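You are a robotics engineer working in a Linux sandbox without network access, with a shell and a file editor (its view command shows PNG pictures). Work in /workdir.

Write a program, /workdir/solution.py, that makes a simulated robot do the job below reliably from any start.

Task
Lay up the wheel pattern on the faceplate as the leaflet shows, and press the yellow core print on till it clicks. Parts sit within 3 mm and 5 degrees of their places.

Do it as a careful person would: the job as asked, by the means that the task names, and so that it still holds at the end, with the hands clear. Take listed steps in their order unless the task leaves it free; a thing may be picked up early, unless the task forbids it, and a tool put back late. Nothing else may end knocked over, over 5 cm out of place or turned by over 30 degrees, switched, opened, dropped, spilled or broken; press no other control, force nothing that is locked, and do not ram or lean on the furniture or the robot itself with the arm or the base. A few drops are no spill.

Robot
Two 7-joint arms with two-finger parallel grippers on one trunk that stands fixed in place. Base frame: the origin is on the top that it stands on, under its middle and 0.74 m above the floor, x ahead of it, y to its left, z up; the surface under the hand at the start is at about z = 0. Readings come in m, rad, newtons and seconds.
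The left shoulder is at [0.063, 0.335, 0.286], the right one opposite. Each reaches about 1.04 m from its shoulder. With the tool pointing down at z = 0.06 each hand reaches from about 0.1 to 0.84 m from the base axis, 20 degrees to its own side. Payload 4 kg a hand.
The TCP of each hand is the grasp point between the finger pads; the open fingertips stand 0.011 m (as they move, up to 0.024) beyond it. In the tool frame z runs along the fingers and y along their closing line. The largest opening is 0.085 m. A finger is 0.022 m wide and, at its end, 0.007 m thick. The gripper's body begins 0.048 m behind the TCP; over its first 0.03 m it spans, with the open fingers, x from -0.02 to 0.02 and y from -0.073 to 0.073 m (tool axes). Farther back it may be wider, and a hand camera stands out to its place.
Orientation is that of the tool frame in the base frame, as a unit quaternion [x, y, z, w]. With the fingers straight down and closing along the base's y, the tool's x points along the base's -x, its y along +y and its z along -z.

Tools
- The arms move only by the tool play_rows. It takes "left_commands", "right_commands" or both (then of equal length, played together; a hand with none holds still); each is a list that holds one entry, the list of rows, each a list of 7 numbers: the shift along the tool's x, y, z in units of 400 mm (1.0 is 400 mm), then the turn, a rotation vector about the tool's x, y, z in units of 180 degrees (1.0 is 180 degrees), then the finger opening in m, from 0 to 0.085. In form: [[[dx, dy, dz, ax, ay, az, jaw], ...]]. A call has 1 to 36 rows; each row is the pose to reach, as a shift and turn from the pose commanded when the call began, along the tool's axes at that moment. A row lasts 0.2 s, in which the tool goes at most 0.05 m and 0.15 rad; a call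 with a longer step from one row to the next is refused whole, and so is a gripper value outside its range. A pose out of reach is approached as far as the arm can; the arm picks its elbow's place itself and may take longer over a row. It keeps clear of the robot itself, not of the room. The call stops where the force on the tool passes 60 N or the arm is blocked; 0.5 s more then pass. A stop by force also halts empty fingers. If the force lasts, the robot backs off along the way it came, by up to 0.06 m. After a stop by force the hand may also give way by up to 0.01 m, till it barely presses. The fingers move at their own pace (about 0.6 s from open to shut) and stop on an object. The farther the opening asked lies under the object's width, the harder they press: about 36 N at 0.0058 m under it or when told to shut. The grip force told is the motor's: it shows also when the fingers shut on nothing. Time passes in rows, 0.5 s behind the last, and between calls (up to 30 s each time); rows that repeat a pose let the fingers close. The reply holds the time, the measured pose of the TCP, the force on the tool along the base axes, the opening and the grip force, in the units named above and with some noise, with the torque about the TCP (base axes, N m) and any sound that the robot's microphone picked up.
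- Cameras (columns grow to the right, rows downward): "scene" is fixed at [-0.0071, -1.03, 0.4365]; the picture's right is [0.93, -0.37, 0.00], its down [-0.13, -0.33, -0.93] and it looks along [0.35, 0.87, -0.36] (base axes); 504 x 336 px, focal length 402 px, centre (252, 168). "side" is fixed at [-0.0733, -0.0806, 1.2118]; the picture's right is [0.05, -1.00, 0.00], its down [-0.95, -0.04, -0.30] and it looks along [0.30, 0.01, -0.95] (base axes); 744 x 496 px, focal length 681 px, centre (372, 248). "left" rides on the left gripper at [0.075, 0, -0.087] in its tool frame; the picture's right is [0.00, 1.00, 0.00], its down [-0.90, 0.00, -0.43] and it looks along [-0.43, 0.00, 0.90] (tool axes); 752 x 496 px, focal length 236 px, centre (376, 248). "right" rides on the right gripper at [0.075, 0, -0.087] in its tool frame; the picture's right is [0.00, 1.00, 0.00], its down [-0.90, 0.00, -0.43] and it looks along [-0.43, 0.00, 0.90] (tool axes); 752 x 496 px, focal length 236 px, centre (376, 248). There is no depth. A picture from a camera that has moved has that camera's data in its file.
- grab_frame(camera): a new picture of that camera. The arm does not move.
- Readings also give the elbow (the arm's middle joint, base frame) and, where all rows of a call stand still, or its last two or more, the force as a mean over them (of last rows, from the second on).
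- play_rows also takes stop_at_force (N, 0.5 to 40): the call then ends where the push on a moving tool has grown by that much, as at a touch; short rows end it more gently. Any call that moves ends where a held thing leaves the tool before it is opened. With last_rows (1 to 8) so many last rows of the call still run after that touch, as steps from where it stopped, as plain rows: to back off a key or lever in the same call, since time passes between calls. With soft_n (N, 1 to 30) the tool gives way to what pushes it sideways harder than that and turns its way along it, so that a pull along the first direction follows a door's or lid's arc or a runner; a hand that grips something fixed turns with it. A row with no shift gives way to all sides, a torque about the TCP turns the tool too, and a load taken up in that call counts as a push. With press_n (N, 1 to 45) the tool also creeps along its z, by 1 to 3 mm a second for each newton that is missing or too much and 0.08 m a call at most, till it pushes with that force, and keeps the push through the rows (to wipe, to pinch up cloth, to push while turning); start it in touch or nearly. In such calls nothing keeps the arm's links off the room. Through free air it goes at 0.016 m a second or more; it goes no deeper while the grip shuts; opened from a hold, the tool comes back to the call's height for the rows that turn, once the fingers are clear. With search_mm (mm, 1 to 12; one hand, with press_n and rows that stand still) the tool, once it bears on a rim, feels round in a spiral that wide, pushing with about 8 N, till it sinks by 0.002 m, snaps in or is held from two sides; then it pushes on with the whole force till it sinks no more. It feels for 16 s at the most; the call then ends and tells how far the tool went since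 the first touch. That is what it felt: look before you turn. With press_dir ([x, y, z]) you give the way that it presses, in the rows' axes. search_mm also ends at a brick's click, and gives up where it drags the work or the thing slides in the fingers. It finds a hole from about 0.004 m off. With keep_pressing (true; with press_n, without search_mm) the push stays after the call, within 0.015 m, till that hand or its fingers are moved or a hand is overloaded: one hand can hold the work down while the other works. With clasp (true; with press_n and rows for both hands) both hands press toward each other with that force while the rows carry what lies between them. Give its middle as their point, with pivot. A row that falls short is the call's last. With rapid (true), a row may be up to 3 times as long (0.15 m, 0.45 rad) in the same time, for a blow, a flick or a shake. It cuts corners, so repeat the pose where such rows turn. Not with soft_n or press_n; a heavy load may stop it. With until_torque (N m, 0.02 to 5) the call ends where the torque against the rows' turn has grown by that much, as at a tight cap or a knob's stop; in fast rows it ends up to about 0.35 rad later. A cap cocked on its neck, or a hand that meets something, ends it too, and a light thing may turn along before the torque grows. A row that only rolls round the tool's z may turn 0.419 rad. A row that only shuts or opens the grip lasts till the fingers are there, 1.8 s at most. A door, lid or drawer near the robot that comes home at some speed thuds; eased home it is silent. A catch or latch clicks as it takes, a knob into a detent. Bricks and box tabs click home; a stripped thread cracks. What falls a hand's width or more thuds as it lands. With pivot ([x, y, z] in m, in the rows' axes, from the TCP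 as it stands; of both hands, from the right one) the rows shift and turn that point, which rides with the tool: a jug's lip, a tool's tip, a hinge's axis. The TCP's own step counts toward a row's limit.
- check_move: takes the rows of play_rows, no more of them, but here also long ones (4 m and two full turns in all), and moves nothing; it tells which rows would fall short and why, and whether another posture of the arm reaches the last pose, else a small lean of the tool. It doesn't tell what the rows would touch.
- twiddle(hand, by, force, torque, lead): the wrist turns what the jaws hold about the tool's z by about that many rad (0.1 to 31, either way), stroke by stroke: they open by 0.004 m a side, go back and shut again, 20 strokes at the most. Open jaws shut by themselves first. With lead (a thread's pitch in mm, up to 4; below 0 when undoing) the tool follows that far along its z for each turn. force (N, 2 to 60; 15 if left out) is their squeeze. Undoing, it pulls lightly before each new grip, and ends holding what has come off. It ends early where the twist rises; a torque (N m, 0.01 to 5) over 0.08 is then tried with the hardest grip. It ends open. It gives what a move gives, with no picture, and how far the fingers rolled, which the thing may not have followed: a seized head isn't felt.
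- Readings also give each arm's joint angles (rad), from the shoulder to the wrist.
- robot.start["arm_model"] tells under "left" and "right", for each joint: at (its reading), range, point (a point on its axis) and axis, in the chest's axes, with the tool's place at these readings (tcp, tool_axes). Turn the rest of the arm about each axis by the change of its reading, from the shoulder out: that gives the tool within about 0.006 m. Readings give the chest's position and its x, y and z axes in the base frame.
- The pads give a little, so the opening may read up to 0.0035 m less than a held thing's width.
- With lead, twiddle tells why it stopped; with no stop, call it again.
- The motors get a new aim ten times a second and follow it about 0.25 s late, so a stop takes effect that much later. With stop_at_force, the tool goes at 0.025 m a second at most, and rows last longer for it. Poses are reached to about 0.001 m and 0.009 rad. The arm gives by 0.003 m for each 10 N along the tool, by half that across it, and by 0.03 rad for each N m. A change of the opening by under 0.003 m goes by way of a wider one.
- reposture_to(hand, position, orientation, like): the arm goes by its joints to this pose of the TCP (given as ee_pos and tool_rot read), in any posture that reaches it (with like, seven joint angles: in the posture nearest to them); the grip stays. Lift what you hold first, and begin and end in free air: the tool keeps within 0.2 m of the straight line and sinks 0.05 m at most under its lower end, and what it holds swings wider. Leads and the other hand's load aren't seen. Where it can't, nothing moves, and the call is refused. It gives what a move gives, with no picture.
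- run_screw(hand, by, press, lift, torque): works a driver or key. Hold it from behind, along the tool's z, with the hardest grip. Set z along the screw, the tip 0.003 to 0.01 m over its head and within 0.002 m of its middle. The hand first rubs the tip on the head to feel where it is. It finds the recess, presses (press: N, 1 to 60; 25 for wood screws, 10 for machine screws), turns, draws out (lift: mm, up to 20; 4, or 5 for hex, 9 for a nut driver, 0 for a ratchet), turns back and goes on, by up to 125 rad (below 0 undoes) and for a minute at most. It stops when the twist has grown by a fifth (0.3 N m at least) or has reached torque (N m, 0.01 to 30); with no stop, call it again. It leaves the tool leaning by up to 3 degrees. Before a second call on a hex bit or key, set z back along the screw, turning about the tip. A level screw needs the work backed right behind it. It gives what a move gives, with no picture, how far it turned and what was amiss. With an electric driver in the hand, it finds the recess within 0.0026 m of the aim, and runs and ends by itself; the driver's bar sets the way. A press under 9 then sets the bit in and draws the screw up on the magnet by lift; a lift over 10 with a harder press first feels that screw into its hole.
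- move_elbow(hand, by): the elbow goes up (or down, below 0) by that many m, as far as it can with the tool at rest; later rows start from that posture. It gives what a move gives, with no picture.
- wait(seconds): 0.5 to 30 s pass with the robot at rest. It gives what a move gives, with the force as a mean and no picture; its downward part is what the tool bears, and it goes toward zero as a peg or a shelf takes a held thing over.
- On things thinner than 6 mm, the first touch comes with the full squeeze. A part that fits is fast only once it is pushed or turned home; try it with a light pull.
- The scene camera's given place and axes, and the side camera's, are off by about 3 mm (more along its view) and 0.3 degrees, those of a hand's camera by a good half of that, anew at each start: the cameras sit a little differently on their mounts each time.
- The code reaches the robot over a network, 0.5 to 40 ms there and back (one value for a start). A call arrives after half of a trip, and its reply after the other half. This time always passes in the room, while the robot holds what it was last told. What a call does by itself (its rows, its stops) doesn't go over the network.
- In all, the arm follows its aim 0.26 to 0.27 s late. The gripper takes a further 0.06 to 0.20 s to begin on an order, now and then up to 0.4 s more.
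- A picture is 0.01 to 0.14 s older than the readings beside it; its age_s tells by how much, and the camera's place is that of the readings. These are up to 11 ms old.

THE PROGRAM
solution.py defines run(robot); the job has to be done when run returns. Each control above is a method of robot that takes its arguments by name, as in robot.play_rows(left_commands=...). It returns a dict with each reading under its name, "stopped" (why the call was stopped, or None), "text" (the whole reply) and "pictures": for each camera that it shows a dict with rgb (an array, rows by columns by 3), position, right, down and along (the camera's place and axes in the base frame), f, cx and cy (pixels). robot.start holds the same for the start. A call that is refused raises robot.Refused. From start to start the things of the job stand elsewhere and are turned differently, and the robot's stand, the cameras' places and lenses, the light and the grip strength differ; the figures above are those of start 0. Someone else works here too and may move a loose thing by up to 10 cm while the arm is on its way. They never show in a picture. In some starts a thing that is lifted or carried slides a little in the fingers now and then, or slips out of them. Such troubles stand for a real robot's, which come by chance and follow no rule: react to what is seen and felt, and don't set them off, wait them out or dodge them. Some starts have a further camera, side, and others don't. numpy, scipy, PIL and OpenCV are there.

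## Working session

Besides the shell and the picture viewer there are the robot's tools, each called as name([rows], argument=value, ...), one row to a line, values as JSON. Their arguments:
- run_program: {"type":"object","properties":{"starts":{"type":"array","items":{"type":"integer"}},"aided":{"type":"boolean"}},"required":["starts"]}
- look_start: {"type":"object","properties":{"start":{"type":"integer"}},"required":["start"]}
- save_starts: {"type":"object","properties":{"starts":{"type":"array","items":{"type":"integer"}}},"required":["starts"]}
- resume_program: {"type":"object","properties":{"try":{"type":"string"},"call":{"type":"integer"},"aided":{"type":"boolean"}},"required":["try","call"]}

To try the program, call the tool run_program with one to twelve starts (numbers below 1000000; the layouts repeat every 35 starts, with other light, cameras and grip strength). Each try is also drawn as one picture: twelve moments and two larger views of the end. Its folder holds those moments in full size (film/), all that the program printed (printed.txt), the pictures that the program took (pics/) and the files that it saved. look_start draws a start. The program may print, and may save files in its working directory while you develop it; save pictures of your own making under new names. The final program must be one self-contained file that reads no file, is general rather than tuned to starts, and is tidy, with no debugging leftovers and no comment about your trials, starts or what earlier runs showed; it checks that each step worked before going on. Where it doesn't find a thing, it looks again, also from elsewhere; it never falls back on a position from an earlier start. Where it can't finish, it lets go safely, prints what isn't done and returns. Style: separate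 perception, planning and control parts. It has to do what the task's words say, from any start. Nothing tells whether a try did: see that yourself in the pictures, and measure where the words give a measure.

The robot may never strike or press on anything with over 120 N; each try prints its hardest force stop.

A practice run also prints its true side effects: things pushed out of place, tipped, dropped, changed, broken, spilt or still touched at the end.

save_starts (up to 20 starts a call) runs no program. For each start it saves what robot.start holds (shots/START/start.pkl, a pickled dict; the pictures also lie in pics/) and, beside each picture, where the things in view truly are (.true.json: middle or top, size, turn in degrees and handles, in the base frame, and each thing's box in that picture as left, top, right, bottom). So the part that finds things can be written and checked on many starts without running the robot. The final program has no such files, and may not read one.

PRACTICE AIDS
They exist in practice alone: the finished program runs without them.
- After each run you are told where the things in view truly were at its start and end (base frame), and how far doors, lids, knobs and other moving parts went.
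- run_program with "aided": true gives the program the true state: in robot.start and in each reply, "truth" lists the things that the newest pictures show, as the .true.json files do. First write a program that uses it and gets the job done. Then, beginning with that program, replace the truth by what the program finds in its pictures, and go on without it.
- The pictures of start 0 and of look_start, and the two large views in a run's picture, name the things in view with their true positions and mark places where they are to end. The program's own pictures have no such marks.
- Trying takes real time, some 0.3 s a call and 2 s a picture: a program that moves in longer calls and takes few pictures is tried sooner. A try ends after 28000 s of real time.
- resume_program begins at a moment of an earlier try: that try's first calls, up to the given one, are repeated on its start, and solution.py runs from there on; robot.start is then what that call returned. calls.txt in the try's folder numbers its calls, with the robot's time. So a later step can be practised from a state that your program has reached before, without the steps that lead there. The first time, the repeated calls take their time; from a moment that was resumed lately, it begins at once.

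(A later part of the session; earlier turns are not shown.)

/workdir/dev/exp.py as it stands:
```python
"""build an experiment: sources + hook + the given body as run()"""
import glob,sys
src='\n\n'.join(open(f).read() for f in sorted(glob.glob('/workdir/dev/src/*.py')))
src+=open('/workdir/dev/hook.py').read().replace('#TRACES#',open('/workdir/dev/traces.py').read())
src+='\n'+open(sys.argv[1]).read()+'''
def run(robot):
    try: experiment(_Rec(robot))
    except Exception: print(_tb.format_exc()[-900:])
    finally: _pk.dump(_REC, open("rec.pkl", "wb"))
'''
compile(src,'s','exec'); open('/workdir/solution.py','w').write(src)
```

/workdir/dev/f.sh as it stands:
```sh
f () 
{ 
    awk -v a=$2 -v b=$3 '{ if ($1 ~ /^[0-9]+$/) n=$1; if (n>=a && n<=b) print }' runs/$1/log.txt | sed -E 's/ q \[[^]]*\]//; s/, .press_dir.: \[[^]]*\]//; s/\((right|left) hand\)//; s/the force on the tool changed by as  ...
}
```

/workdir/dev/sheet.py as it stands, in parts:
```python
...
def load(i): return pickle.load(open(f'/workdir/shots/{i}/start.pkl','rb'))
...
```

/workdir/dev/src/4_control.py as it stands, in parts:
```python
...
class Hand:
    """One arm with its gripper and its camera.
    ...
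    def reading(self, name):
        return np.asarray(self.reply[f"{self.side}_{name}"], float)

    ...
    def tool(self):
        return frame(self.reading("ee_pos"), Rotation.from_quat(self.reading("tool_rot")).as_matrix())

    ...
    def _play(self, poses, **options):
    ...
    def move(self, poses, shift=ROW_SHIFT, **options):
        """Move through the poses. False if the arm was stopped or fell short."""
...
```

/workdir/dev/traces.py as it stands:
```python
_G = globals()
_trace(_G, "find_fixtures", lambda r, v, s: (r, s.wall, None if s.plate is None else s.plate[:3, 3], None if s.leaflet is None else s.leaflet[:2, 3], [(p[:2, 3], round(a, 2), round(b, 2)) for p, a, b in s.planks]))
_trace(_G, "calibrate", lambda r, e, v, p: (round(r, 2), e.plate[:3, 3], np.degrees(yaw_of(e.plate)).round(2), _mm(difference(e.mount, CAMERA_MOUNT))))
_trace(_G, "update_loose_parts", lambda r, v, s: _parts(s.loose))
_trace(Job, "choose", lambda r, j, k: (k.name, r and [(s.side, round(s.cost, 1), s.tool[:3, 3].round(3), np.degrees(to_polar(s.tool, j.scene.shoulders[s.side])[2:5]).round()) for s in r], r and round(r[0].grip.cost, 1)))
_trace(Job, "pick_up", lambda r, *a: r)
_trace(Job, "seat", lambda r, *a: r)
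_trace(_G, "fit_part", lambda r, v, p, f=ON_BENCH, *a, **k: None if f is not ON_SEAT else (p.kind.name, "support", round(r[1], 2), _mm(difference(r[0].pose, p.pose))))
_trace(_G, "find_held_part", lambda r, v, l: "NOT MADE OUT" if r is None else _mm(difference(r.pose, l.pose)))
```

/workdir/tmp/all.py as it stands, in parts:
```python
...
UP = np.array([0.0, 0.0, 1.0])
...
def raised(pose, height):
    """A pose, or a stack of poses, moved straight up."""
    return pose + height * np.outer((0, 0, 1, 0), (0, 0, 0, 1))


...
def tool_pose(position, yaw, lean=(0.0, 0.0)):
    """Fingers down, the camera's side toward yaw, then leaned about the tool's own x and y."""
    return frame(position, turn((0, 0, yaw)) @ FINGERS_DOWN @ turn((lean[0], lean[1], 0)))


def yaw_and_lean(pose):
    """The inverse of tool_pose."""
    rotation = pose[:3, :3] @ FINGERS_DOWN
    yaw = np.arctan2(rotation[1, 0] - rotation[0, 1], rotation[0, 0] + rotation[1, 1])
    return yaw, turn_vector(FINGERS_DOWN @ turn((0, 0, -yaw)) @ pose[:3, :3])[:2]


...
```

```bash
cd /workdir; python dev/events.py 011 | cut -c1-220 | grep -v "^$" | awk '!/find_held/ || /NOT/ || 1' | head -150; python dev/slides.py 011 | cut -c1-260
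```

```text
== 011_start7 calls 303 t 585.0 
   51 low hub 51 play r 12 {'stop_at_force': 3} t 102.8 [0.3504, 0.1005, 0.1117] w 0.0433 F [-1.3, -0.4, 0.4] stopped in row 8 : FORCE
   52 low hub 52 play r 3 {'press_n': 5, 'search_mm': 4} t 117.9 [0.3495, 0.1001, 0.0534] w 0.042 F [0.3, -2.2, 3.8]  {'the right tool went since the first touch': [-0.0009, -0.0006, -0.0468]}
   97 pine seg 97 play l 3 {'press_n': 5, 'search_mm': 4} t 216.5 [0.3503, 0.185, 0.0547] w 0.0366 F [-3.8, 3.0, 5.0]  {'the left tool went since the first touch': [-0.0003, -0.0004, -0.0002]}
   120 pine seg 120 play r 12 {'stop_at_force': 3} t 257.4 [0.3681, 0.017, 0.0957] w 0.0359 F [0.1, 0.6, -0.5] stopped in row 8 : FORCE
   121 pine seg 121 play r 3 {'press_n': 5, 'search_mm': 4} t 263.4 [0.3675, 0.0165, 0.0546] w 0.0359 F [-0.5, 0.6, 0.5] stopped in row 3 : it sank and bears again, or is held from two sides; the commanded pose is now t 
   164 spoke cr 164 play l 11 {'stop_at_force': 3} t 332.6 [0.3506, 0.0999, 0.11] w 0.0466 F [-2.0, 0.7, 0.2] stopped in row 8 : FORCE
   165 spoke cr 165 play l 3 {'press_n': 5, 'search_mm': 4} t 340.9 [0.3507, 0.1002, 0.0629] w 0.0464 F [-0.6, 0.0, 4.1]  {'the left tool went since the first touch': [-0.0002, 0.0004, -0.0472]}
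   184 mahogany 184 play l 11 {'stop_at_force': 3} t 365.9 [0.4108, 0.1598, 0.0964] w 0.0367 F [-0.9, 0.8, -0.9] stopped in row 7 : FORCE
   185 mahogany 185 play l 3 {'press_n': 5, 'search_mm': 4} t 384.6 [0.4101, 0.1599, 0.0793] w 0.0367 F [1.8, 4.8, 5.4]  {'the left tool went since the first touch': [-0.0006, -0.0001, -0.0001]}
   205 mahogany 205 play l 11 {'stop_at_force': 3} t 413.5 [0.2917, 0.1617, 0.1009] w 0.0368 F [0.4, 0.2, 1.4] stopped in row 4 : FORCE
   206 mahogany 206 play l 3 {'press_n': 5, 'search_mm': 4} t 420.7 [0.2899, 0.1605, 0.08] w 0.0368 F [-0.3, 0.7, -0.1] stopped in row 3 : it sank and bears again, or is held from two sides; the commanded pose is now th 
   272 tall hub find_held_part [0.0s] [-0.8 -0.   2.1 -0.   0.1 -0. ]
== 011_start12 calls 339 t 613.5 
   51 low hub find_held_part [0.0s] [-1.8 -0.1  1.1  0.2 -0.7  0. ]
   53 low hub 53 play r 12 {'stop_at_force': 3} t 110.8 [0.3005, 0.1506, 0.1106] w 0.0417 F [0.3, -0.9, 0.2] stopped in row 9 : FORCE
   54 low hub 54 play r 3 {'press_n': 5, 'search_mm': 4} t 118.7 [0.3008, 0.1498, 0.0513] w 0.0417 F [-0.2, -0.6, -0.1] stopped in row 3 : it sank and bears again, or is held from two sides; the commanded pose is now t {
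   75 pine seg find_held_part [0.2s] [ 1.5 -0.1  5.   0.2 -0.2  2.2]
   93 pine seg 93 play l 5  t 186.8 [0.3432, 0.4119, 0.0767] w 0.0253 F [-0.2, 1.5, -0.3] stopped in row 5 : the held thing left the tool; the commanded pose is now the measured one
   116 pine seg 116 play l 3 {'press_n': 5, 'search_mm': 4} t 222.8 [0.2994, 0.0638, 0.0552] w 0.0368 F [0.1, 0.9, 1.2] stopped in row 3 : it sank and bears again, or is held from two sides; the commanded pose is now th 
   140 pine seg 140 play r 11 {'stop_at_force': 3} t 264.6 [0.3007, 0.2363, 0.0961] w 0.0368 F [-1.6, -1.0, -1.6] stopped in row 8 : FORCE
   141 pine seg 141 play r 3 {'press_n': 5, 'search_mm': 4} t 270.3 [0.3006, 0.236, 0.0551] w 0.0368 F [1.1, -0.5, -1.0] stopped in row 3 : it sank and bears again, or is held from two sides; the commanded pose is now t 
   182 spoke cr 182 play l 30  t 337.9 [0.4209, 0.4658, 0.0754] w 0.0366 F [-0.2, 0.6, 0.1] stopped in row 11 : the held thing left the tool; the commanded pose is now the measured one
   206 spoke cr 206 play l 23 {'press_n': 5} t 372.1 [0.3008, 0.1496, 0.0643] w 0.0469 F [-2.5, 0.9, 6.3]
   222 mahogany find_held_part [0.0s] [ 0.7 -0.3  4.9 -0.1 -0.   0.4]
   245 mahogany 245 play l 3 {'press_n': 5, 'search_mm': 4} t 441.6 [0.3609, 0.0886, 0.0792] w 0.0368 F [0.0, 4.0, 2.4]  {'the left tool went since the first touch': [-0.0002, -0.0006, -0.0002]}
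   292 mahogany 292 play l 12 {'stop_at_force': 3} t 526.8 [0.2263, 0.1912, 0.1011] w 0.0365 F [-0.3, 0.8, 0.6] stopped in row 6 : FORCE
   293 mahogany 293 play l 3 {'press_n': 5, 'search_mm': 4} t 534.4 [0.2252, 0.192, 0.0824] w 0.0365 F [0.7, 0.0, 1.8] stopped in row 3 : it sank and bears again, or is held from two sides; the commanded pose is now th {
   313 tall hub 313 play l 12 {'stop_at_force': 3} t 564.5 [0.3011, 0.1496, 0.1146] w 0.0436 F [0.1, -0.7, -0.5] stopped in row 8 : FORCE
   314 tall hub 314 play l 3 {'press_n': 5, 'search_mm': 4} t 573.1 [0.2999, 0.1489, 0.0794] w 0.0436 F [0.1, 1.3, 0.1] stopped in row 3 : it sank and bears again, or is held from two sides; the commanded pose is now th 
== 011_start13 calls 303 t 546.3 
   51 low hub find_held_part [0.0s] [-2.8  0.1  2.1  0.  -0.8  0. ]
   53 low hub 53 play r 11 {'stop_at_force': 3} t 112.4 [0.3512, 0.2003, 0.112] w 0.0437 F [-0.4, -0.5, -0.3] stopped in row 8 : FORCE
   54 low hub 54 play r 3 {'press_n': 5, 'search_mm': 4} t 119.9 [0.3508, 0.1996, 0.052] w 0.0437 F [-0.1, 0.1, 0.3] stopped in row 3 : it sank and bears again, or is held from two sides; the commanded pose is now t {'th
   139 pine seg 139 play r 11 {'stop_at_force': 3} t 262.6 [0.2644, 0.1976, 0.097] w 0.0371 F [0.4, 0.2, 0.4] stopped in row 8 : FORCE
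   140 pine seg 140 play r 3 {'press_n': 5, 'search_mm': 4} t 283.5 [0.2649, 0.1966, 0.0565] w 0.0371 F [-0.6, 5.0, 2.8]  {'the right tool went since the first touch': [0.0002, -0.0012, -0.0003]}
   274 tall hub find_held_part [0.0s] [-1.9  0.3 -0.2 -0.5  0.2  0. ]
== 011_start14 calls 292 t 564.9 
   52 low hub find_held_part [0.0s] [-3.1  0.1  1.7  0.  -0.4  0. ]
   54 low hub 54 play r 11 {'stop_at_force': 3} t 113.5 [0.3535, -0.301, 0.1123] w 0.044 F [-0.1, -0.3, 0.5] stopped in row 8 : FORCE
   55 low hub 55 play r 3 {'press_n': 5, 'search_mm': 4} t 126.1 [0.3527, -0.3007, 0.0703] w 0.044 F [-2.5, 1.5, 0.5]
   74 pine seg 74 play r 11 {'stop_at_force': 3} t 155.4 [0.4361, -0.299, 0.0962] w 0.037 F [0.1, -0.7, -1.3] stopped in row 7 : FORCE
   75 pine seg 75 play r 3 {'press_n': 5, 'search_mm': 4} t 167.0 [0.4362, -0.3, 0.0553] w 0.037 F [-0.8, 0.2, 0.3] stopped in row 3 : it sank and bears again, or is held from two sides; the commanded pose is now t {'the
   115 pine seg 115 play r 12 {'stop_at_force': 3} t 222.0 [0.3509, -0.2142, 0.0966] w 0.0368 F [-2.8, -1.0, -0.4] stopped in row 8 : FORCE
   116 pine seg 116 play r 3 {'press_n': 5, 'search_mm': 4} t 239.1 [0.3495, -0.214, 0.0562] w 0.0368 F [-0.2, -0.7, 1.2] stopped in row 3 : it sank and bears again, or is held from two sides; the commanded pose is now t
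   164 spoke cr 164 play r 3 {'press_n': 5, 'search_mm': 4} t 335.1 [0.3501, -0.2997, 0.0635] w 0.0468 F [0.1, 0.2, 0.2] stopped in row 3 : it sank and bears again, or is held from two sides; the commanded pose is now t 
   184 mahogany 184 play r 3 {'press_n': 5, 'search_mm': 4} t 373.2 [0.4097, -0.2398, 0.0788] w 0.0369 F [-0.4, -0.4, 1.2] stopped in row 3 : it sank and bears again, or is held from two sides; the commanded pose is now 
   204 mahogany 204 play r 11 {'stop_at_force': 3} t 400.4 [0.4107, -0.3601, 0.0958] w 0.0367 F [-1.0, 0.1, -1.5] stopped in row 7 : FORCE
   205 mahogany 205 play r 3 {'press_n': 5, 'search_mm': 4} t 413.7 [0.4098, -0.361, 0.0786] w 0.0367 F [-0.5, 0.2, -0.5] stopped in row 3 : it sank and bears again, or is held from two sides; the commanded pose is now t
   225 mahogany 225 play r 11 {'stop_at_force': 3} t 444.1 [0.2905, -0.2386, 0.0968] w 0.0367 F [-0.1, -0.2, 0.8] stopped in row 7 : FORCE
   226 mahogany 226 play r 3 {'press_n': 5, 'search_mm': 4} t 465.9 [0.2901, -0.2398, 0.0786] w 0.0367 F [-2.3, 0.4, 5.5]  {'the right tool went since the first touch': [0.0001, -0.0008, -0.0007]}
   244 mahogany find_held_part [0.0s] [ 3.3  0.5 -1.3 -0.3  0.2 -1.9]
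== 011_start15 calls 339 t 607.6 
   49 low hub find_held_part [0.0s] [-2.   0.2  1.8  0.1 -0.   0. ]
   51 low hub 51 play r 11 {'stop_at_force': 3} t 104.5 [0.352, 0.1009, 0.1119] w 0.0412 F [-0.4, 0.1, 0.2] stopped in row 8 : FORCE
   52 low hub 52 play r 3 {'press_n': 5, 'search_mm': 4} t 112.2 [0.3517, 0.1007, 0.0525] w 0.0412 F [0.2, 0.3, 1.1] stopped in row 3 : it sank and bears again, or is held from two sides; the commanded pose is now t {'th
   94 pine seg 94 play l 12 {'stop_at_force': 3} t 180.4 [0.3513, 0.1845, 0.096] w 0.0368 F [-0.3, 0.4, 0.5] stopped in row 8 : FORCE
   95 pine seg 95 play l 3 {'press_n': 5, 'search_mm': 4} t 196.2 [0.3508, 0.1861, 0.0546] w 0.0368 F [-0.8, -0.2, 0.3] stopped in row 3 : it sank and bears again, or is held from two sides; the commanded pose is now th 
   119 pine seg 119 play r 11 {'stop_at_force': 5} t 240.3 [0.3506, 0.0148, 0.0799] w 0.0366 F [-1.2, -1.8, 0.5] stopped in row 5 : FORCE
   120 pine seg 120 play r 23 {'press_n': 5} t 245.5 [0.3509, 0.0148, 0.0611] w 0.0366 F [-1.0, -3.2, 0.8]
   184 mahogany pick_up [0.4s] False
   204 mahogany 204 play r 3 {'press_n': 5, 'search_mm': 4} t 394.8 [0.412, 0.0398, 0.079] w 0.0366 F [-0.8, 0.1, 1.0] stopped in row 3 : it sank and bears again, or is held from two sides; the commanded pose is now t {'
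   224 mahogany 224 play r 12 {'stop_at_force': 3} t 421.1 [0.2913, 0.0393, 0.1023] w 0.037 F [-0.3, 0.6, -1.5] stopped in row 4 : FORCE
   225 mahogany 225 play r 3 {'press_n': 5, 'search_mm': 4} t 425.7 [0.2892, 0.0395, 0.0941] w 0.037 F [0.5, 0.2, -0.5] stopped in row 3 : it sank and bears again, or is held from two sides; the commanded pose is now t {
   229 mahogany find_held_part [0.0s] [ 0.5 -0.1 -0.2  0.7  5.3  0.1]
   231 mahogany 231 play r 11 {'stop_at_force': 3} t 431.4 [0.293, 0.0381, 0.1018] w 0.037 F [-0.1, -0.1, 0.4] stopped in row 3 : FORCE
   232 mahogany 232 play r 3 {'press_n': 5, 'search_mm': 4} t 444.1 [0.2912, 0.0383, 0.0785] w 0.037 F [-0.9, -0.4, 0.8] stopped in row 3 : it sank and bears again, or is held from two sides; the commanded pose is now t 
   251 mahogany 251 play l 5  t 482.1 [0.1955, -0.3182, 0.077] w 0.0258 F [0.1, 1.0, -0.3] stopped in row 5 : the held thing left the tool; the commanded pose is now the measured one
   271 mahogany find_held_part [0.0s] [-2.9  0.3 -0.1 -0.1 -0.4  2.3]
== 011_start16 calls 551 t 1035.7 Not done: the core print does not go on
   43 low hub pick_up [1.5s] False
   59 low hub 59 play r 16 {'stop_at_force': 5} t 114.7 [0.3496, 0.0993, 0.0963] w 0.0419 F [-1.1, 0.3, -0.3] stopped in row 5 : FORCE
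   60 low hub 60 play r 23 {'press_n': 5} t 119.9 [0.3497, 0.0992, 0.061] w 0.0419 F [-0.8, 0.0, -0.2]
   66 low hub 66 play r 12 {'stop_at_force': 3} t 127.7 [0.35, 0.0999, 0.1109] w 0.0419 F [-0.5, 0.4, 0.8] stopped in row 9 : FORCE
   67 low hub 67 play r 3 {'press_n': 5, 'search_mm': 4} t 140.2 [0.3498, 0.0997, 0.0535] w 0.0419 F [-2.6, -0.8, 1.6]
   133 pine seg 133 play r 3 {'press_n': 5, 'search_mm': 4} t 274.0 [0.3493, 0.0144, 0.0543] w 0.0368 F [6.9, 2.0, 4.3]  {'the right tool went since the first touch': [-0.0014, -0.0002, -0.0001]}
   155 pine seg find_held_part [0.0s] [ 1.8  0.7 -1.5  0.3 -0.2 -1.5]
   158 pine seg 158 play l 3 {'press_n': 5, 'search_mm': 4} t 327.8 [0.2646, 0.0984, 0.0555] w 0.0373 F [0.0, -0.2, 0.6] stopped in row 3 : it sank and bears again, or is held from two sides; the commanded pose is now th
   178 spoke cr 178 play l 11 {'stop_at_force': 3} t 357.1 [0.3506, 0.0992, 0.11] w 0.0465 F [-1.2, 2.3, 0.5] stopped in row 7 : FORCE
   179 spoke cr 179 play l 3 {'press_n': 5, 'search_mm': 4} t 371.1 [0.3493, 0.0997, 0.0635] w 0.0465 F [0.9, 1.5, 2.5] stopped in row 3 : it sank and bears again, or is held from two sides; the commanded pose is now th 
   199 mahogany 199 play l 3 {'press_n': 5, 'search_mm': 4} t 417.2 [0.4104, 0.1605, 0.0792] w 0.0369 F [-0.5, 0.5, 5.1]  {'the left tool went since the first touch': [0.0002, 0.0007, -0.0001]}
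   219 mahogany 219 play l 11 {'stop_at_force': 3} t 446.8 [0.2894, 0.1602, 0.0975] w 0.0369 F [0.1, 0.9, -0.3] stopped in row 6 : FORCE
   220 mahogany 220 play l 3 {'press_n': 5, 'search_mm': 4} t 450.8 [0.2899, 0.16, 0.0801] w 0.0369 F [-0.2, 0.2, 0.2] stopped in row 3 : it sank and bears again, or is held from two sides; the commanded pose is now th {
   265 mahogany find_held_part [0.0s] [-1.5  0.1 -2.  -0.1 -0.  -1.5]
   267 mahogany 267 play l 12 {'stop_at_force': 3} t 530.4 [0.41, 0.0374, 0.0949] w 0.0364 F [0.5, 0.9, -1.3] stopped in row 7 : FORCE
   268 mahogany 268 play l 3 {'press_n': 5, 'search_mm': 4} t 551.2 [0.4099, 0.0372, 0.0773] w 0.0364 F [-6.2, 6.1, 7.4]  {'the left tool went since the first touch': [0.0, -0.0002, 0.0]}
   306 core pri 306 play r 27  t 610.4 [0.4395, -0.1446, 0.0786] w 0.0205 F [0.2, 0.2, 0.5] stopped in row 14 : the held thing left the tool; the commanded pose is now the measured one
   360 core pri pick_up [0.2s] False
   377 core pri pick_up [0.2s] False
   393 core pri pick_up [0.2s] False
   440 core pri pick_up [0.2s] False
   488 core pri pick_up [0.2s] False
   506 core pri pick_up [0.2s] False
   552 core pri pick_up [0.3s] False
== 011_start17 calls 302 t 602.0 
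   50 low hub find_held_part [0.0s] [-1.8 -0.1  2.3  0.  -0.4  0. ]
   53 low hub 53 play r 3 {'press_n': 5, 'search_mm': 4} t 115.9 [0.3506, 0.0004, 0.0524] w 0.0419 F [0.3, -0.3, 0.3] stopped in row 3 : it sank and bears again, or is held from two sides; the commanded pose is now t {'t
   72 pine seg 72 play r 11 {'stop_at_force': 3} t 144.4 [0.4374, 0.0009, 0.0977] w 0.0368 F [-0.5, 0.0, 0.0] stopped in row 6 : FORCE
   73 pine seg 73 play r 3 {'press_n': 5, 'search_mm': 4} t 150.9 [0.4363, -0.0006, 0.0552] w 0.0368 F [-0.4, 0.4, -0.4] stopped in row 3 : it sank and bears again, or is held from two sides; the commanded pose is now t 
   144 pine seg 144 play l 12 {'stop_at_force': 3} t 285.2 [0.2653, 0.0031, 0.0945] w 0.0373 F [-2.9, 0.5, -1.1] stopped in row 9 : FORCE
   145 pine seg 145 play l 3 {'press_n': 5, 'search_mm': 4} t 309.8 [0.2648, 0.0017, 0.055] w 0.0373 F [-4.3, 11.4, 8.8]  {'the left tool went since the first touch': [-0.0005, -0.0012, -0.0004]}
   182 mahogany find_held_part [0.1s] [ 1.8 -0.2  7.  -0.2 -0.2  2.4]
   184 mahogany 184 play l 12 {'stop_at_force': 3} t 377.0 [0.4113, 0.0605, 0.1057] w 0.037 F [-0.4, -0.2, -0.8] stopped in row 5 : FORCE
   185 mahogany 185 play l 3 {'press_n': 5, 'search_mm': 4} t 381.0 [0.4099, 0.0617, 0.0858] w 0.037 F [-0.1, 0.5, -0.7] stopped in row 3 : it sank and bears again, or is held from two sides; the commanded pose is now th
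   208 mahogany 208 play r 11 {'stop_at_force': 3} t 419.9 [0.4113, -0.0607, 0.095] w 0.0367 F [-1.1, -0.1, 0.2] stopped in row 7 : FORCE
   209 mahogany 209 play r 3 {'press_n': 5, 'search_mm': 4} t 424.1 [0.4112, -0.0605, 0.0775] w 0.0367 F [0.5, -0.5, -0.1] stopped in row 3 : it sank and bears again, or is held from two sides; the commanded pose is now 
   294 core pri 294 play r 11 {'stop_at_force': 3} t 568.3 [0.3513, 0.0009, 0.1165] w 0.0307 F [2.5, -0.5, -0.7] stopped in row 7 : FORCE
   295 core pri 295 play r 3 {'press_n': 5, 'search_mm': 4} t 587.5 [0.3527, -0.0009, 0.1066] w 0.0305 F [-1.7, 11.4, 1.4]  {'the right tool went since the first touch': [0.0017, -0.0015, -0.0009]}
   298 core pri 298 play r 3  t 592.0 [0.3543, -0.0079, 0.1189] w 0.0403 F [-1.2, 1.6, -2.5]  {'heard': 'pop'}
== 011_start18 calls 303 t 586.9 
   44 low hub pick_up [0.9s] False
   62 low hub 62 play l 11 {'stop_at_force': 3} t 128.4 [0.3516, 0.1994, 0.1098] w 0.0435 F [-0.2, 0.8, 0.5] stopped in row 8 : FORCE
   63 low hub 63 play l 3 {'press_n': 5, 'search_mm': 4} t 136.9 [0.3511, 0.1994, 0.0507] w 0.043 F [-0.5, 0.4, 6.7]  {'the left tool went since the first touch': [-0.0006, 0.0007, -0.0585]}
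   82 pine seg 82 play l 11 {'stop_at_force': 3} t 165.4 [0.3522, 0.1143, 0.0981] w 0.0366 F [-1.2, -0.2, -1.5] stopped in row 6 : FORCE
   83 pine seg 83 play l 3 {'press_n': 5, 'search_mm': 4} t 172.0 [0.351, 0.1143, 0.0558] w 0.0366 F [-0.5, -0.5, 0.6] stopped in row 3 : it sank and bears again, or is held from two sides; the commanded pose is now th {
   124 pine seg 124 play l 11 {'stop_at_force': 3} t 235.7 [0.3509, 0.2854, 0.0962] w 0.0371 F [-0.9, 0.1, -1.0] stopped in row 8 : FORCE
   125 pine seg 125 play l 3 {'press_n': 5, 'search_mm': 4} t 260.2 [0.3498, 0.2856, 0.0548] w 0.0371 F [-1.4, -3.4, 3.8]  {'the left tool went since the first touch': [-0.0011, 0.0003, -0.0002]}
   171 spoke cr 171 play l 11 {'stop_at_force': 3} t 335.4 [0.3507, 0.1998, 0.1109] w 0.0467 F [-0.8, -0.1, -1.1] stopped in row 6 : FORCE
   172 spoke cr 172 play l 3 {'press_n': 5, 'search_mm': 4} t 349.3 [0.3497, 0.2004, 0.064] w 0.0467 F [0.2, -0.6, 0.4] stopped in row 3 : it sank and bears again, or is held from two sides; the commanded pose is now th 
   189 mahogany find_held_part [0.0s] [-0.  -0.4  2.3  0.1 -0.1  0.1]
   191 mahogany 191 play l 11 {'stop_at_force': 3} t 374.5 [0.4121, 0.2608, 0.0998] w 0.0369 F [-0.4, -0.2, 0.1] stopped in row 7 : FORCE
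   192 mahogany 192 play l 3 {'press_n': 5, 'search_mm': 4} t 383.7 [0.4099, 0.2599, 0.0815] w 0.0369 F [0.5, 1.4, 0.9] stopped in row 3 : it sank and bears again, or is held from two sides; the commanded pose is now th 
   212 mahogany 212 play l 11 {'stop_at_force': 3} t 410.2 [0.4121, 0.139, 0.0975] w 0.0368 F [-0.5, 0.8, -1.0] stopped in row 7 : FORCE
   213 mahogany 213 play l 3 {'press_n': 5, 'search_mm': 4} t 414.2 [0.4118, 0.1396, 0.0798] w 0.0368 F [0.2, 0.6, 0.5] stopped in row 3 : it sank and bears again, or is held from two sides; the commanded pose is now th 
   231 mahogany find_held_part [0.1s] [ 1.8  0.3  0.3  0.2 -0.3 -2.4]
   234 mahogany 234 play l 3 {'press_n': 5, 'search_mm': 4} t 463.9 [0.2885, 0.1413, 0.079] w 0.0365 F [-2.0, -3.2, 2.4]  {'the left tool went since the first touch': [-0.0002, 0.0001, -0.0006]}
   252 mahogany find_held_part [0.0s] [-2.1 -0.3  0.7  0.4 -0.2 -1.7]
   254 mahogany 254 play l 12 {'stop_at_force': 3} t 491.7 [0.2928, 0.2612, 0.1027] w 0.0366 F [-0.5, -0.1, 0.1] stopped in row 3 : FORCE
   255 mahogany 255 play l 3 {'press_n': 5, 'search_mm': 4} t 506.4 [0.2906, 0.2625, 0.0803] w 0.0366 F [-0.2, 0.3, 0.7] stopped in row 3 : it sank and bears again, or is held from two sides; the commanded pose is now th
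   275 tall hub find_held_part [0.1s] [-1.7  0.3  1.   0.  -0.   0. ]
== 011_start19 calls 302 t 603.3 
   119 pine seg find_held_part [0.0s] [-0.4 -0.4  1.9  0.  -0.   0.1]
   121 pine seg 121 play r 12 {'stop_at_force': 3} t 235.9 [0.3506, 0.0863, 0.0979] w 0.0365 F [0.7, 0.2, -0.6] stopped in row 9 : FORCE
   122 pine seg 122 play r 3 {'press_n': 5, 'search_mm': 4} t 257.0 [0.3506, 0.0848, 0.0559] w 0.0365 F [-1.4, 6.6, 3.8]  {'the right tool went since the first touch': [0.0002, -0.0013, -0.0005]}
   166 spoke cr 166 play l 3 {'press_n': 5, 'search_mm': 4} t 337.6 [0.3495, -0.0002, 0.0645] w 0.0463 F [1.3, -0.4, 0.7] stopped in row 3 : it sank and bears again, or is held from two sides; the commanded pose is now t
   251 mahogany 251 play l 11 {'stop_at_force': 3} t 472.4 [0.2894, 0.0596, 0.0953] w 0.0373 F [0.2, 0.2, -1.2] stopped in row 6 : FORCE
   252 mahogany 252 play l 3 {'press_n': 5, 'search_mm': 4} t 480.0 [0.2881, 0.0599, 0.0786] w 0.037 F [-0.9, -0.2, 0.7] stopped in row 3 : it sank and bears again, or is held from two sides; the commanded pose is now th
   275 tall hub 275 play r 3 {'press_n': 5, 'search_mm': 4} t 539.8 [0.3499, -0.0004, 0.0813] w 0.0419 F [-0.8, 1.3, 5.5]  {'the right tool went since the first touch': [-0.0008, -0.0007, -0.0002]}
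   292 core pri find_held_part [0.0s] [ 0.9  0.2 -2.2 -0.5  1.2  0.7]
   294 core pri 294 play r 12 {'stop_at_force': 3} t 569.7 [0.352, -0.0012, 0.1177] w 0.0307 F [-0.2, -1.1, 0.8] stopped in row 9 : FORCE
   295 core pri 295 play r 3 {'press_n': 5, 'search_mm': 4} t 588.9 [0.3529, -0.003, 0.1072] w 0.0307 F [-4.5, 10.5, 3.9]  {'the right tool went since the first touch': [0.0009, -0.002, -0.0004]}
== 011_start20 calls 300 t 570.8 
   56 low hub 56 play l 11 {'stop_at_force': 3} t 123.2 [0.3515, 0.0976, 0.1137] w 0.044 F [0.4, 1.2, 1.0] stopped in row 6 : FORCE
   57 low hub 57 play l 3 {'press_n': 5, 'search_mm': 4} t 132.2 [0.3495, 0.0996, 0.0515] w 0.044 F [-0.4, 1.3, 8.1]  {'the left tool went since the first touch': [-0.0017, 0.0012, -0.0606]}
   76 pine seg 76 play l 11 {'stop_at_force': 3} t 158.0 [0.4362, 0.0989, 0.0963] w 0.0368 F [-0.2, 0.3, -0.5] stopped in row 7 : FORCE
   77 pine seg 77 play l 3 {'press_n': 5, 'search_mm': 4} t 182.5 [0.4357, 0.0997, 0.0556] w 0.0368 F [0.4, 0.4, 5.4]  {'the left tool went since the first touch': [-0.0006, 0.0009, 0.0]}
   182 mahogany 182 play l 12 {'stop_at_force': 3} t 353.5 [0.4104, 0.1601, 0.0972] w 0.0365 F [0.1, 1.6, -1.5] stopped in row 8 : FORCE
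   183 mahogany 183 play l 3 {'press_n': 5, 'search_mm': 4} t 374.2 [0.4101, 0.1601, 0.0801] w 0.0365 F [-3.4, 10.7, 5.2]  {'the left tool went since the first touch': [-0.0004, 0.0, -0.0001]}
== 011_start21 calls 297 t 607.8 
   74 pine seg 74 play l 11 {'stop_at_force': 3} t 154.6 [0.3514, 0.1355, 0.0965] w 0.0368 F [-0.6, -0.6, -0.5] stopped in row 7 : FORCE
== 011_start7 grip 32.7
== 011_start12 grip 29.3
  slide 74 notched pine segment [0.9 0.9 5.2] yaw -2 tilt 0 0 from [0.436  0.3607 0.077 ] to [0.388  0.149  0.1231] w 0.0369 0.0369
  LOST 93 notched pine segment from [0.3439 0.4117 0.0264] to [0.3432 0.4119 0.0767] [{'name': 'notched pine segment', 'centre': [0.119, 0.18, 0.012], 'size': [0.056, 0.146, 0.024], 'yaw': 139.0, 'tilt': 0, 'foot_top_z': [0.0, 0.024]}, {'name': 'notched pine s
  LOST 182 spoke cross from [0.3389 0.6564 0.0743] to [0.4209 0.4658 0.0754] [{'name': 'spoke cross', 'centre': [0.393, 0.562, 0.006], 'size': [0.158, 0.158, 0.012], 'yaw': -157.0, 'tilt': 0, 'foot_top_z': [0.0, 0.012]}]
  slide 221 mahogany segment [-0.4  0.3  4.3] yaw -1 tilt 0 0 from [ 0.2479 -0.0415  0.0772] to [0.3595 0.2124 0.1235] w 0.0367 0.0367
== 011_start13 grip 37.4
== 011_start14 grip 22.5
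== 011_start15 grip 21.3
  slide 125 notched pine segment [-0.5  0.1 -0.1] yaw 0 tilt 3 0 from [0.3513 0.0141 0.1248] to [0.3515 0.0145 0.1018] w 0.0366 0.0366
  slide 230 mahogany segment [ 0.3  0.1 -0.3] yaw 0 tilt 6 1 from [0.2913 0.0384 0.1243] to [0.2932 0.0379 0.102 ] w 0.037 0.037
  LOST 251 mahogany segment from [ 0.1958 -0.3188  0.0283] to [ 0.1955 -0.3182  0.077 ] [{'name': 'mahogany segment', 'centre': [0.158, -0.032, 0.012], 'size': [0.056, 0.146, 0.024], 'yaw': 157.0, 'tilt': 0, 'foot_top_z': [0.0, 0.024]}, {'name': 'mahogany segm
== 011_start16 grip 40.6
  LOST 306 core print from [ 0.3502 -0.3988  0.08  ] to [ 0.4395 -0.1446  0.0786] [{'name': 'core print', 'centre': [0.503, -0.129, 0.016], 'size': [0.031, 0.031, 0.028], 'yaw': 119.0, 'tilt': 96, 'foot_top_z': [-0.002, 0.033]}]
== 011_start17 grip 28.5
  slide 181 mahogany segment [1.7 0.1 5.7] yaw -2 tilt 0 0 from [ 0.3045 -0.2599  0.0768] to [0.4105 0.062  0.1235] w 0.0367 0.0364
== 011_start18 grip 28.4
== 011_start19 grip 30.6
== 011_start20 grip 43.3
== 011_start21 grip 37.5
  slide 201 mahogany segment [-0.6 -0.5  9.9] yaw 0 tilt 0 1 from [ 0.3761 -0.3146  0.0773] to [0.2879 0.1107 0.1242] w 0.0367 0.0367
== 011_start22 grip 35.4
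```

```bash
cd /workdir; . dev/f.sh; f 011_start17 290 302 230; f 011_start19 293 300 230; f 011_start18 293 301 230;  python - <<'E'
import pickle
for d,rng in (('011_start17',range(293,300)),('011_start19',range(293,300)),('011_start18',range(293,301))):
  rec=pickle.load(open(f'runs/{d}/rec.pkl','rb'))
  for n in rng:
    r=rec[n][2]
    if 'truth' in r: print(n,[ (t['centre'],t.get('yaw'),t['tilt']) for t in r.get('truth',[]) if t['name']=='core print'], r.get('heard'), r.get('right_torque'))
E
```

```text
  291 play r 22  t 564.6 [0.35, -0.0009, 0.1455] w 0.0307 F [0.1, -0.1, -1.0]  
  292 pic right
find_held_part [0.0s] [-1.1  0.1 -0.6 -0.   1.   0. ]
  293 play r 5  t 566.3 [0.3503, 0.0009, 0.1221] w 0.0307 F [-0.3, 0.3, -1.1]  
  294 play r 11 {'stop_at_force': 3} t 568.3 [0.3513, 0.0009, 0.1165] w 0.0307 F [2.5, -0.5, -0.7] stopped in row 7 : FORCE
  295 play r 3 {'press_n': 5, 'search_mm': 4} t 587.5 [0.3527, -0.0009, 0.1066] w 0.0305 F [-1.7, 11.4, 1.4]  {'the right tool went since the first touch': [0.0017, -0.0015, -0.0009]}
  296 play r 5 {'stop_at_force': 35} t 589.0 [0.3526, 0.0007, 0.1002] w 0.0301 F [-4.1, 8.8, 17.5]  {'heard': 'snap'}
  297 play r 3  t 590.8 [0.3526, 0.0007, 0.1001] w 0.0402 F [-0.8, -0.1, 0.6]  
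  298 play r 3  t 592.0 [0.3543, -0.0079, 0.1189] w 0.0403 F [-1.2, 1.6, -2.5]  {'heard': 'pop'}
  299 pic right
fit_part [0.0s] ('core print', 'support', 0.5, ([ 1.4, -0.1,  5.1,  3.1,  1.1,  0. ]))
seat [0.4s] True
  301 play r 35  t 599.8 [0.2392, -0.7144, 0.3589] w 0.0399 F [-0.4, 0.5, 0.0]  
  302 repo r 0  t 602.0 [0.2394, -0.7146, 0.3593] w 0.0399 F [-0.1, -0.1, 0.4]  
  293 play r 5  t 567.5 [0.3511, -0.0016, 0.1242] w 0.0307 F [1.1, -0.8, 0.2]  
  294 play r 12 {'stop_at_force': 3} t 569.7 [0.352, -0.0012, 0.1177] w 0.0307 F [-0.2, -1.1, 0.8] stopped in row 9 : FORCE
  295 play r 3 {'press_n': 5, 'search_mm': 4} t 588.9 [0.3529, -0.003, 0.1072] w 0.0307 F [-4.5, 10.5, 3.9]  {'the right tool went since the first touch': [0.0009, -0.002, -0.0004]}
  296 play r 5 {'stop_at_force': 35} t 590.4 [0.3562, -0.004, 0.1007] w 0.0304 F [-2.0, 5.8, 18.9]  {'heard': 'snap'}
  297 play r 3  t 592.6 [0.3562, -0.0039, 0.1007] w 0.0399 F [1.5, -0.5, 1.1]  
  298 play r 3  t 593.8 [0.3562, -0.0095, 0.1218] w 0.0399 F [-0.3, -0.3, 0.5]  
  299 pic right
fit_part [0.0s] ('core print', 'support', 0.95, ([ 1.5, -1.2,  2.1, -0.6,  0. , -0. ]))
seat [0.7s] True
  293 play r 22  t 568.1 [0.3501, 0.1999, 0.1453] w 0.0307 F [-0.6, -0.1, 0.0]  
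  294 pic right
find_held_part [0.0s] [ 0.3  0.2 -0.3  0.2  1.1 -0. ]
  295 play r 5  t 569.9 [0.3501, 0.2012, 0.1222] w 0.0307 F [0.5, -0.7, 0.2]  
  296 play r 11 {'stop_at_force': 3} t 572.6 [0.3507, 0.2013, 0.1115] w 0.0307 F [-0.4, -0.9, 0.0]  
  297 play r 6 {'stop_at_force': 35} t 574.4 [0.3515, 0.2015, 0.1019] w 0.0304 F [-0.7, -1.5, 12.1]  {'heard': 'snap'}
  298 play r 3  t 576.2 [0.3515, 0.2015, 0.1019] w 0.0409 F [-0.4, -0.5, -0.3]  
  299 play r 3  t 577.4 [0.3501, 0.2016, 0.1223] w 0.0409 F [0.8, 0.7, 0.7]  
  300 pic right
fit_part [0.0s] ('core print', 'support', 0.87, ([ 0.4,  0.6,  1.1,  0.8, -0.5, -0. ]))
seat [0.4s] True
293 [([0.348, 0.0, 0.106], 40.0, 1)] None [0.0, -0.02, 0.01]
294 [([0.35, 0.0, 0.101], 40.0, 1)] None [0.01, -0.09, 0.04]
295 [([0.35, -0.001, 0.092], 50.0, 2)] None [0.21, 0.02, 0.0]
296 [([0.35, 0.0, 0.09], 51.0, 0)] snap [0.16, 0.12, -0.07]
297 [([0.35, 0.0, 0.09], 51.0, 0)] None [-0.01, -0.01, -0.01]
298 [([0.351, -0.003, 0.094], 49.0, 16)] pop [0.01, 0.01, 0.0]
299 [([0.351, -0.003, 0.094], 49.0, 16)] None None
293 [([0.349, 0.0, 0.108], -158.0, 1)] None [-0.01, -0.01, -0.02]
294 [([0.35, 0.0, 0.102], -158.0, 1)] None [-0.02, 0.01, 0.0]
295 [([0.35, -0.001, 0.091], -161.0, 1)] None [0.23, 0.08, -0.04]
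296 [([0.35, 0.0, 0.09], -173.0, 0)] snap [0.07, 0.13, -0.02]
297 [([0.35, 0.0, 0.09], -173.0, 0)] None [0.0, 0.0, 0.03]
298 [([0.35, 0.0, 0.09], -173.0, 0)] None [0.03, -0.03, 0.0]
299 [([0.35, 0.0, 0.09], -173.0, 0)] None None
293 [([0.35, 0.199, 0.128], -51.0, 0)] None [0.0, 0.01, -0.02]
294 [([0.35, 0.199, 0.128], -51.0, 0)] None None
295 [([0.35, 0.2, 0.106], -51.0, 1)] None [0.01, -0.04, -0.01]
296 [([0.35, 0.201, 0.095], -51.0, 1)] None [0.02, -0.01, 0.02]
297 [([0.35, 0.2, 0.09], -54.0, 0)] snap [-0.02, 0.07, 0.04]
298 [([0.35, 0.2, 0.09], -54.0, 0)] None [0.0, 0.01, -0.02]
299 [([0.35, 0.2, 0.09], -54.0, 0)] None [-0.01, 0.01, 0.02]
300 [([0.35, 0.2, 0.09], -54.0, 0)] None None
```

```bash
cd /workdir; cat > tmp/e1.py <<'E'
def experiment(robot):
    h = Hand(robot, "right"); h.opening = 0.034
    def hub():
        t=[t for t in h.reply["truth"] if t["name"]=="low hub"][0]; return t["centre"], t["tilt"]
    def st(tag): print("   ",tag, h.reply["clock"], h.tool[:3,3].round(4), np.degrees(yaw_and_lean(h.tool)[1]).round(1), hub(), h.reply.get("right_mean force", h.reading("wrist_force")), (h.reply["stopped"] or "")[:18])
    yaw = yaw_and_lean(h.aim)[0]
    ax = np.array([np.cos(yaw), np.sin(yaw), 0]); ay = np.array([-np.sin(yaw), np.cos(yaw), 0])
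    c0 = np.array([0.350, 0.1003, 0.0])
    for opts in (dict(press_n=5, soft_n=1.5), dict(press_n=5)):
      for off in ((1.5,0),(-1.5,0),(2.2,0),(0,2),(0,-1.5)):
        c = c0 + (off[0]*ax + off[1]*ay)/1000
        top = 0.09 + 0.0236
        P = lambda z: tool_pose(c + z*UP, yaw)
        h.move([P(top+0.012), P(top+0.003)], 0.01)
        print(opts, off); st("over")
        ok = h.move([P(top-0.009)], 0.0012, stop_at_force=3); st("entry")
        h._play([h.aim]*6, press_dir=h.downward, **opts); st("press")
        h._play([h.aim]*22, press_dir=h.downward, **opts); st("press")
        if off == (1.5, 0): print(h.reply["text"][-300:])
        h._play([h.aim]*4, soft_n=1); st("relax")
        h.move([raised(h.aim, top+0.012-h.aim[2,3])], 0.01); st("up")
        if hub()[1] > 3:
            q = c0 + (-0.045, 0, 0)
            h.move([tool_pose(q+(top+0.012)*UP, yaw), tool_pose(q+0.066*UP, yaw)], 0.015)
            h.move([tool_pose(q+0.045*UP, yaw)], 0.003, stop_at_force=15); st("levelled")
            h.move([tool_pose(q+(top+0.012)*UP, yaw)], 0.015)
E
python dev/exp.py tmp/e1.py
```

```text
(no output)
```

resume_program(try="009_start7", call=48, aided=true)

```text
start 7: the program ran to its end; ended at 237 s after 63 calls; force stops 0; side effects: wheel hub low is still touched; picture: runs/012_start7/film.png
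truly, at the start (base frame, m): notched pine segment middle [0.198, 0.139, 0.012], turned 19.0 degrees; mahogany segment middle [0.15, -0.077, 0.012], turned -69.0 degrees; notched pine segment middle [0.177, 0.309, 0.012], turned -1.0 degrees; mahogany segment middle [0.292, -0.077, 0.012], turned 8.0 degrees; notched pine segment middle [0.332, 0.334, 0.012], turned -172.0 degrees; mahogany segment middle [0.39, -0.119, 0.012], turned 10.0 degrees; notched pine segment middle [0.428, 0.283, 0.012], turned -175.0 degrees; mahogany segment middle [0.484, -0.114, 0.012], turned -2.0 degrees; spoke cross middle [0.312, 0.567, 0.006], turned -84.0 degrees; low hub middle [0.358, -0.305, 0.006], turned 75.0 degrees; tall hub middle [0.143, -0.256, 0.012], turned -60.0 degrees; core print middle [0.507, -0.234, 0.014], turned 73.0 degrees; leaflet middle [0.652, 0.142, 0.133], turned -93.0 degrees
truly, at the end (base frame, m): notched pine segment middle [0.198, 0.139, 0.012], turned 19.0 degrees; mahogany segment middle [0.15, -0.077, 0.012], turned -69.0 degrees; notched pine segment middle [0.177, 0.309, 0.012], turned -1.0 degrees; mahogany segment middle [0.292, -0.077, 0.012], turned 8.0 degrees; notched pine segment middle [0.332, 0.334, 0.012], turned -172.0 degrees; mahogany segment middle [0.39, -0.119, 0.012], turned 10.0 degrees; notched pine segment middle [0.428, 0.283, 0.012], turned -175.0 degrees; mahogany segment middle [0.484, -0.114, 0.012], turned -2.0 degrees; spoke cross middle [0.312, 0.567, 0.006], turned -84.0 degrees; low hub middle [0.351, 0.1, 0.109], turned 66.0 degrees; tall hub middle [0.143, -0.256, 0.012], turned -60.0 degrees; core print middle [0.507, -0.234, 0.014], turned 73.0 degrees; leaflet middle [0.652, 0.142, 0.133], turned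 -93.0 degrees
.3 [0.3524 0.1015 0.1237] [-0.1 -0.1] ([0.352, 0.101, 0.108], 1) [-0.1  1.2 -0.1] 
{'press_n': 5} (-1.5, 0)
    over 186.5 [0.3486 0.099  0.1154] [-0.1 -0.1] ([0.348, 0.099, 0.099], 1) [-0.3  0.9  0.7] 
    entry 188.6 [0.3496 0.0995 0.1086] [-0.1 -0.1] ([0.349, 0.1, 0.093], 1) [1.4 1.3 0.1] stopped in row 8 (
    press 190.3 [0.3494 0.0997 0.0989] [0.1 0.1] ([0.349, 0.1, 0.083], 1) [1.71, 0.77, 0.23] 
    press 195.3 [0.3495 0.0994 0.0572] [0.1 0.1] ([0.349, 0.1, 0.041], 1) [1.45, 0.52, 0.17] 
    relax 196.6 [0.3495 0.0994 0.0573] [0.1 0.1] ([0.349, 0.1, 0.041], 1) [0.59, 0.25, -0.16] 
    up 198.8 [0.3495 0.0998 0.1263] [0.1 0.1] ([0.35, 0.1, 0.11], 1) [ 0.2  0.4 -0.4] 
{'press_n': 5} (2.2, 0)
    over 199.9 [0.3517 0.1008 0.1159] [0.1 0.1] ([0.352, 0.101, 0.1], 1) [ 0.4 -0.2 -0.5] 
    entry 202.0 [0.3515 0.1008 0.1097] [ 0.1 -0.1] ([0.351, 0.101, 0.094], 1) [-3.4 -0.9  1. ] stopped in row 8 (
    press 203.7 [0.3513 0.1008 0.1093] [ 0.1 -0.1] ([0.351, 0.101, 0.093], 1) [-2.82, -2.45, 4.25] 
    press 208.7 [0.3509 0.1006 0.1041] [ 0.1 -0.2] ([0.351, 0.1, 0.088], 1) [-3.91, -3.08, 3.84] 
    relax 210.0 [0.3509 0.1006 0.1038] [ 0.1 -0.2] ([0.351, 0.1, 0.088], 1) [-3.53, -1.79, 1.36] 
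    up 211.3 [0.3531 0.101  0.1261] [0.1 0.1] ([0.353, 0.101, 0.11], 1) [-0.5 -0.3  1. ] 
{'press_n': 5} (0, 2)
    over 212.5 [0.3497 0.1021 0.1176] [0.1 0.1] ([0.35, 0.102, 0.102], 1) [ 0.6 -0.8 -0.6] 
    entry 214.6 [0.35   0.1017 0.1105] [-0.1 -0. ] ([0.35, 0.102, 0.094], 1) [ 1.1 -2.6  1.2] stopped in row 8 (
    press 216.3 [0.3503 0.1017 0.1101] [-0.2 -0.1] ([0.35, 0.102, 0.094], 1) [-0.53, -4.41, 4.1] 
    press 221.3 [0.3506 0.101  0.1091] [-0.2 -0.1] ([0.35, 0.101, 0.093], 1) [0.04, -5.1, 4.72] 
    relax 222.6 [0.3506 0.1009 0.1089] [-0.2 -0.1] ([0.35, 0.101, 0.093], 1) [0.3, -4.96, 4.69] 
    up 223.8 [0.35   0.104  0.1243] [0.1 0.1] ([0.35, 0.104, 0.109], 1) [ 0.5 -0.2 -0.2] 
{'press_n': 5} (0, -1.5)
    over 224.9 [0.3509 0.0998 0.1161] [0.1 0.1] ([0.351, 0.1, 0.1], 1) [ 0.7 -0.5  0. ] 
    entry 227.1 [0.3516 0.0997 0.11  ] [0.1 0.1] ([0.352, 0.1, 0.094], 1) [0.2 0.6 0.7] stopped in row 8 (
    press 228.8 [0.3508 0.1001 0.1008] [0.1 0. ] ([0.351, 0.1, 0.085], 1) [-1.62, 0.5, 0.66] 
    press 233.8 [0.3509 0.1    0.0803] [0.2 0.1] ([0.351, 0.1, 0.064], 1) [-2.98, 1.08, 0.98] 
    relax 235.2 [0.3509 0.1    0.0801] [0.2 0.1] ([0.351, 0.1, 0.064], 1) [-3.23, 0.96, 1.05] 
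    up 236.9 [0.3513 0.1002 0.1244] [0.1 0.1] ([0.351, 0.1, 0.109], 1) [ 0.2  0.9 -0.7]
```

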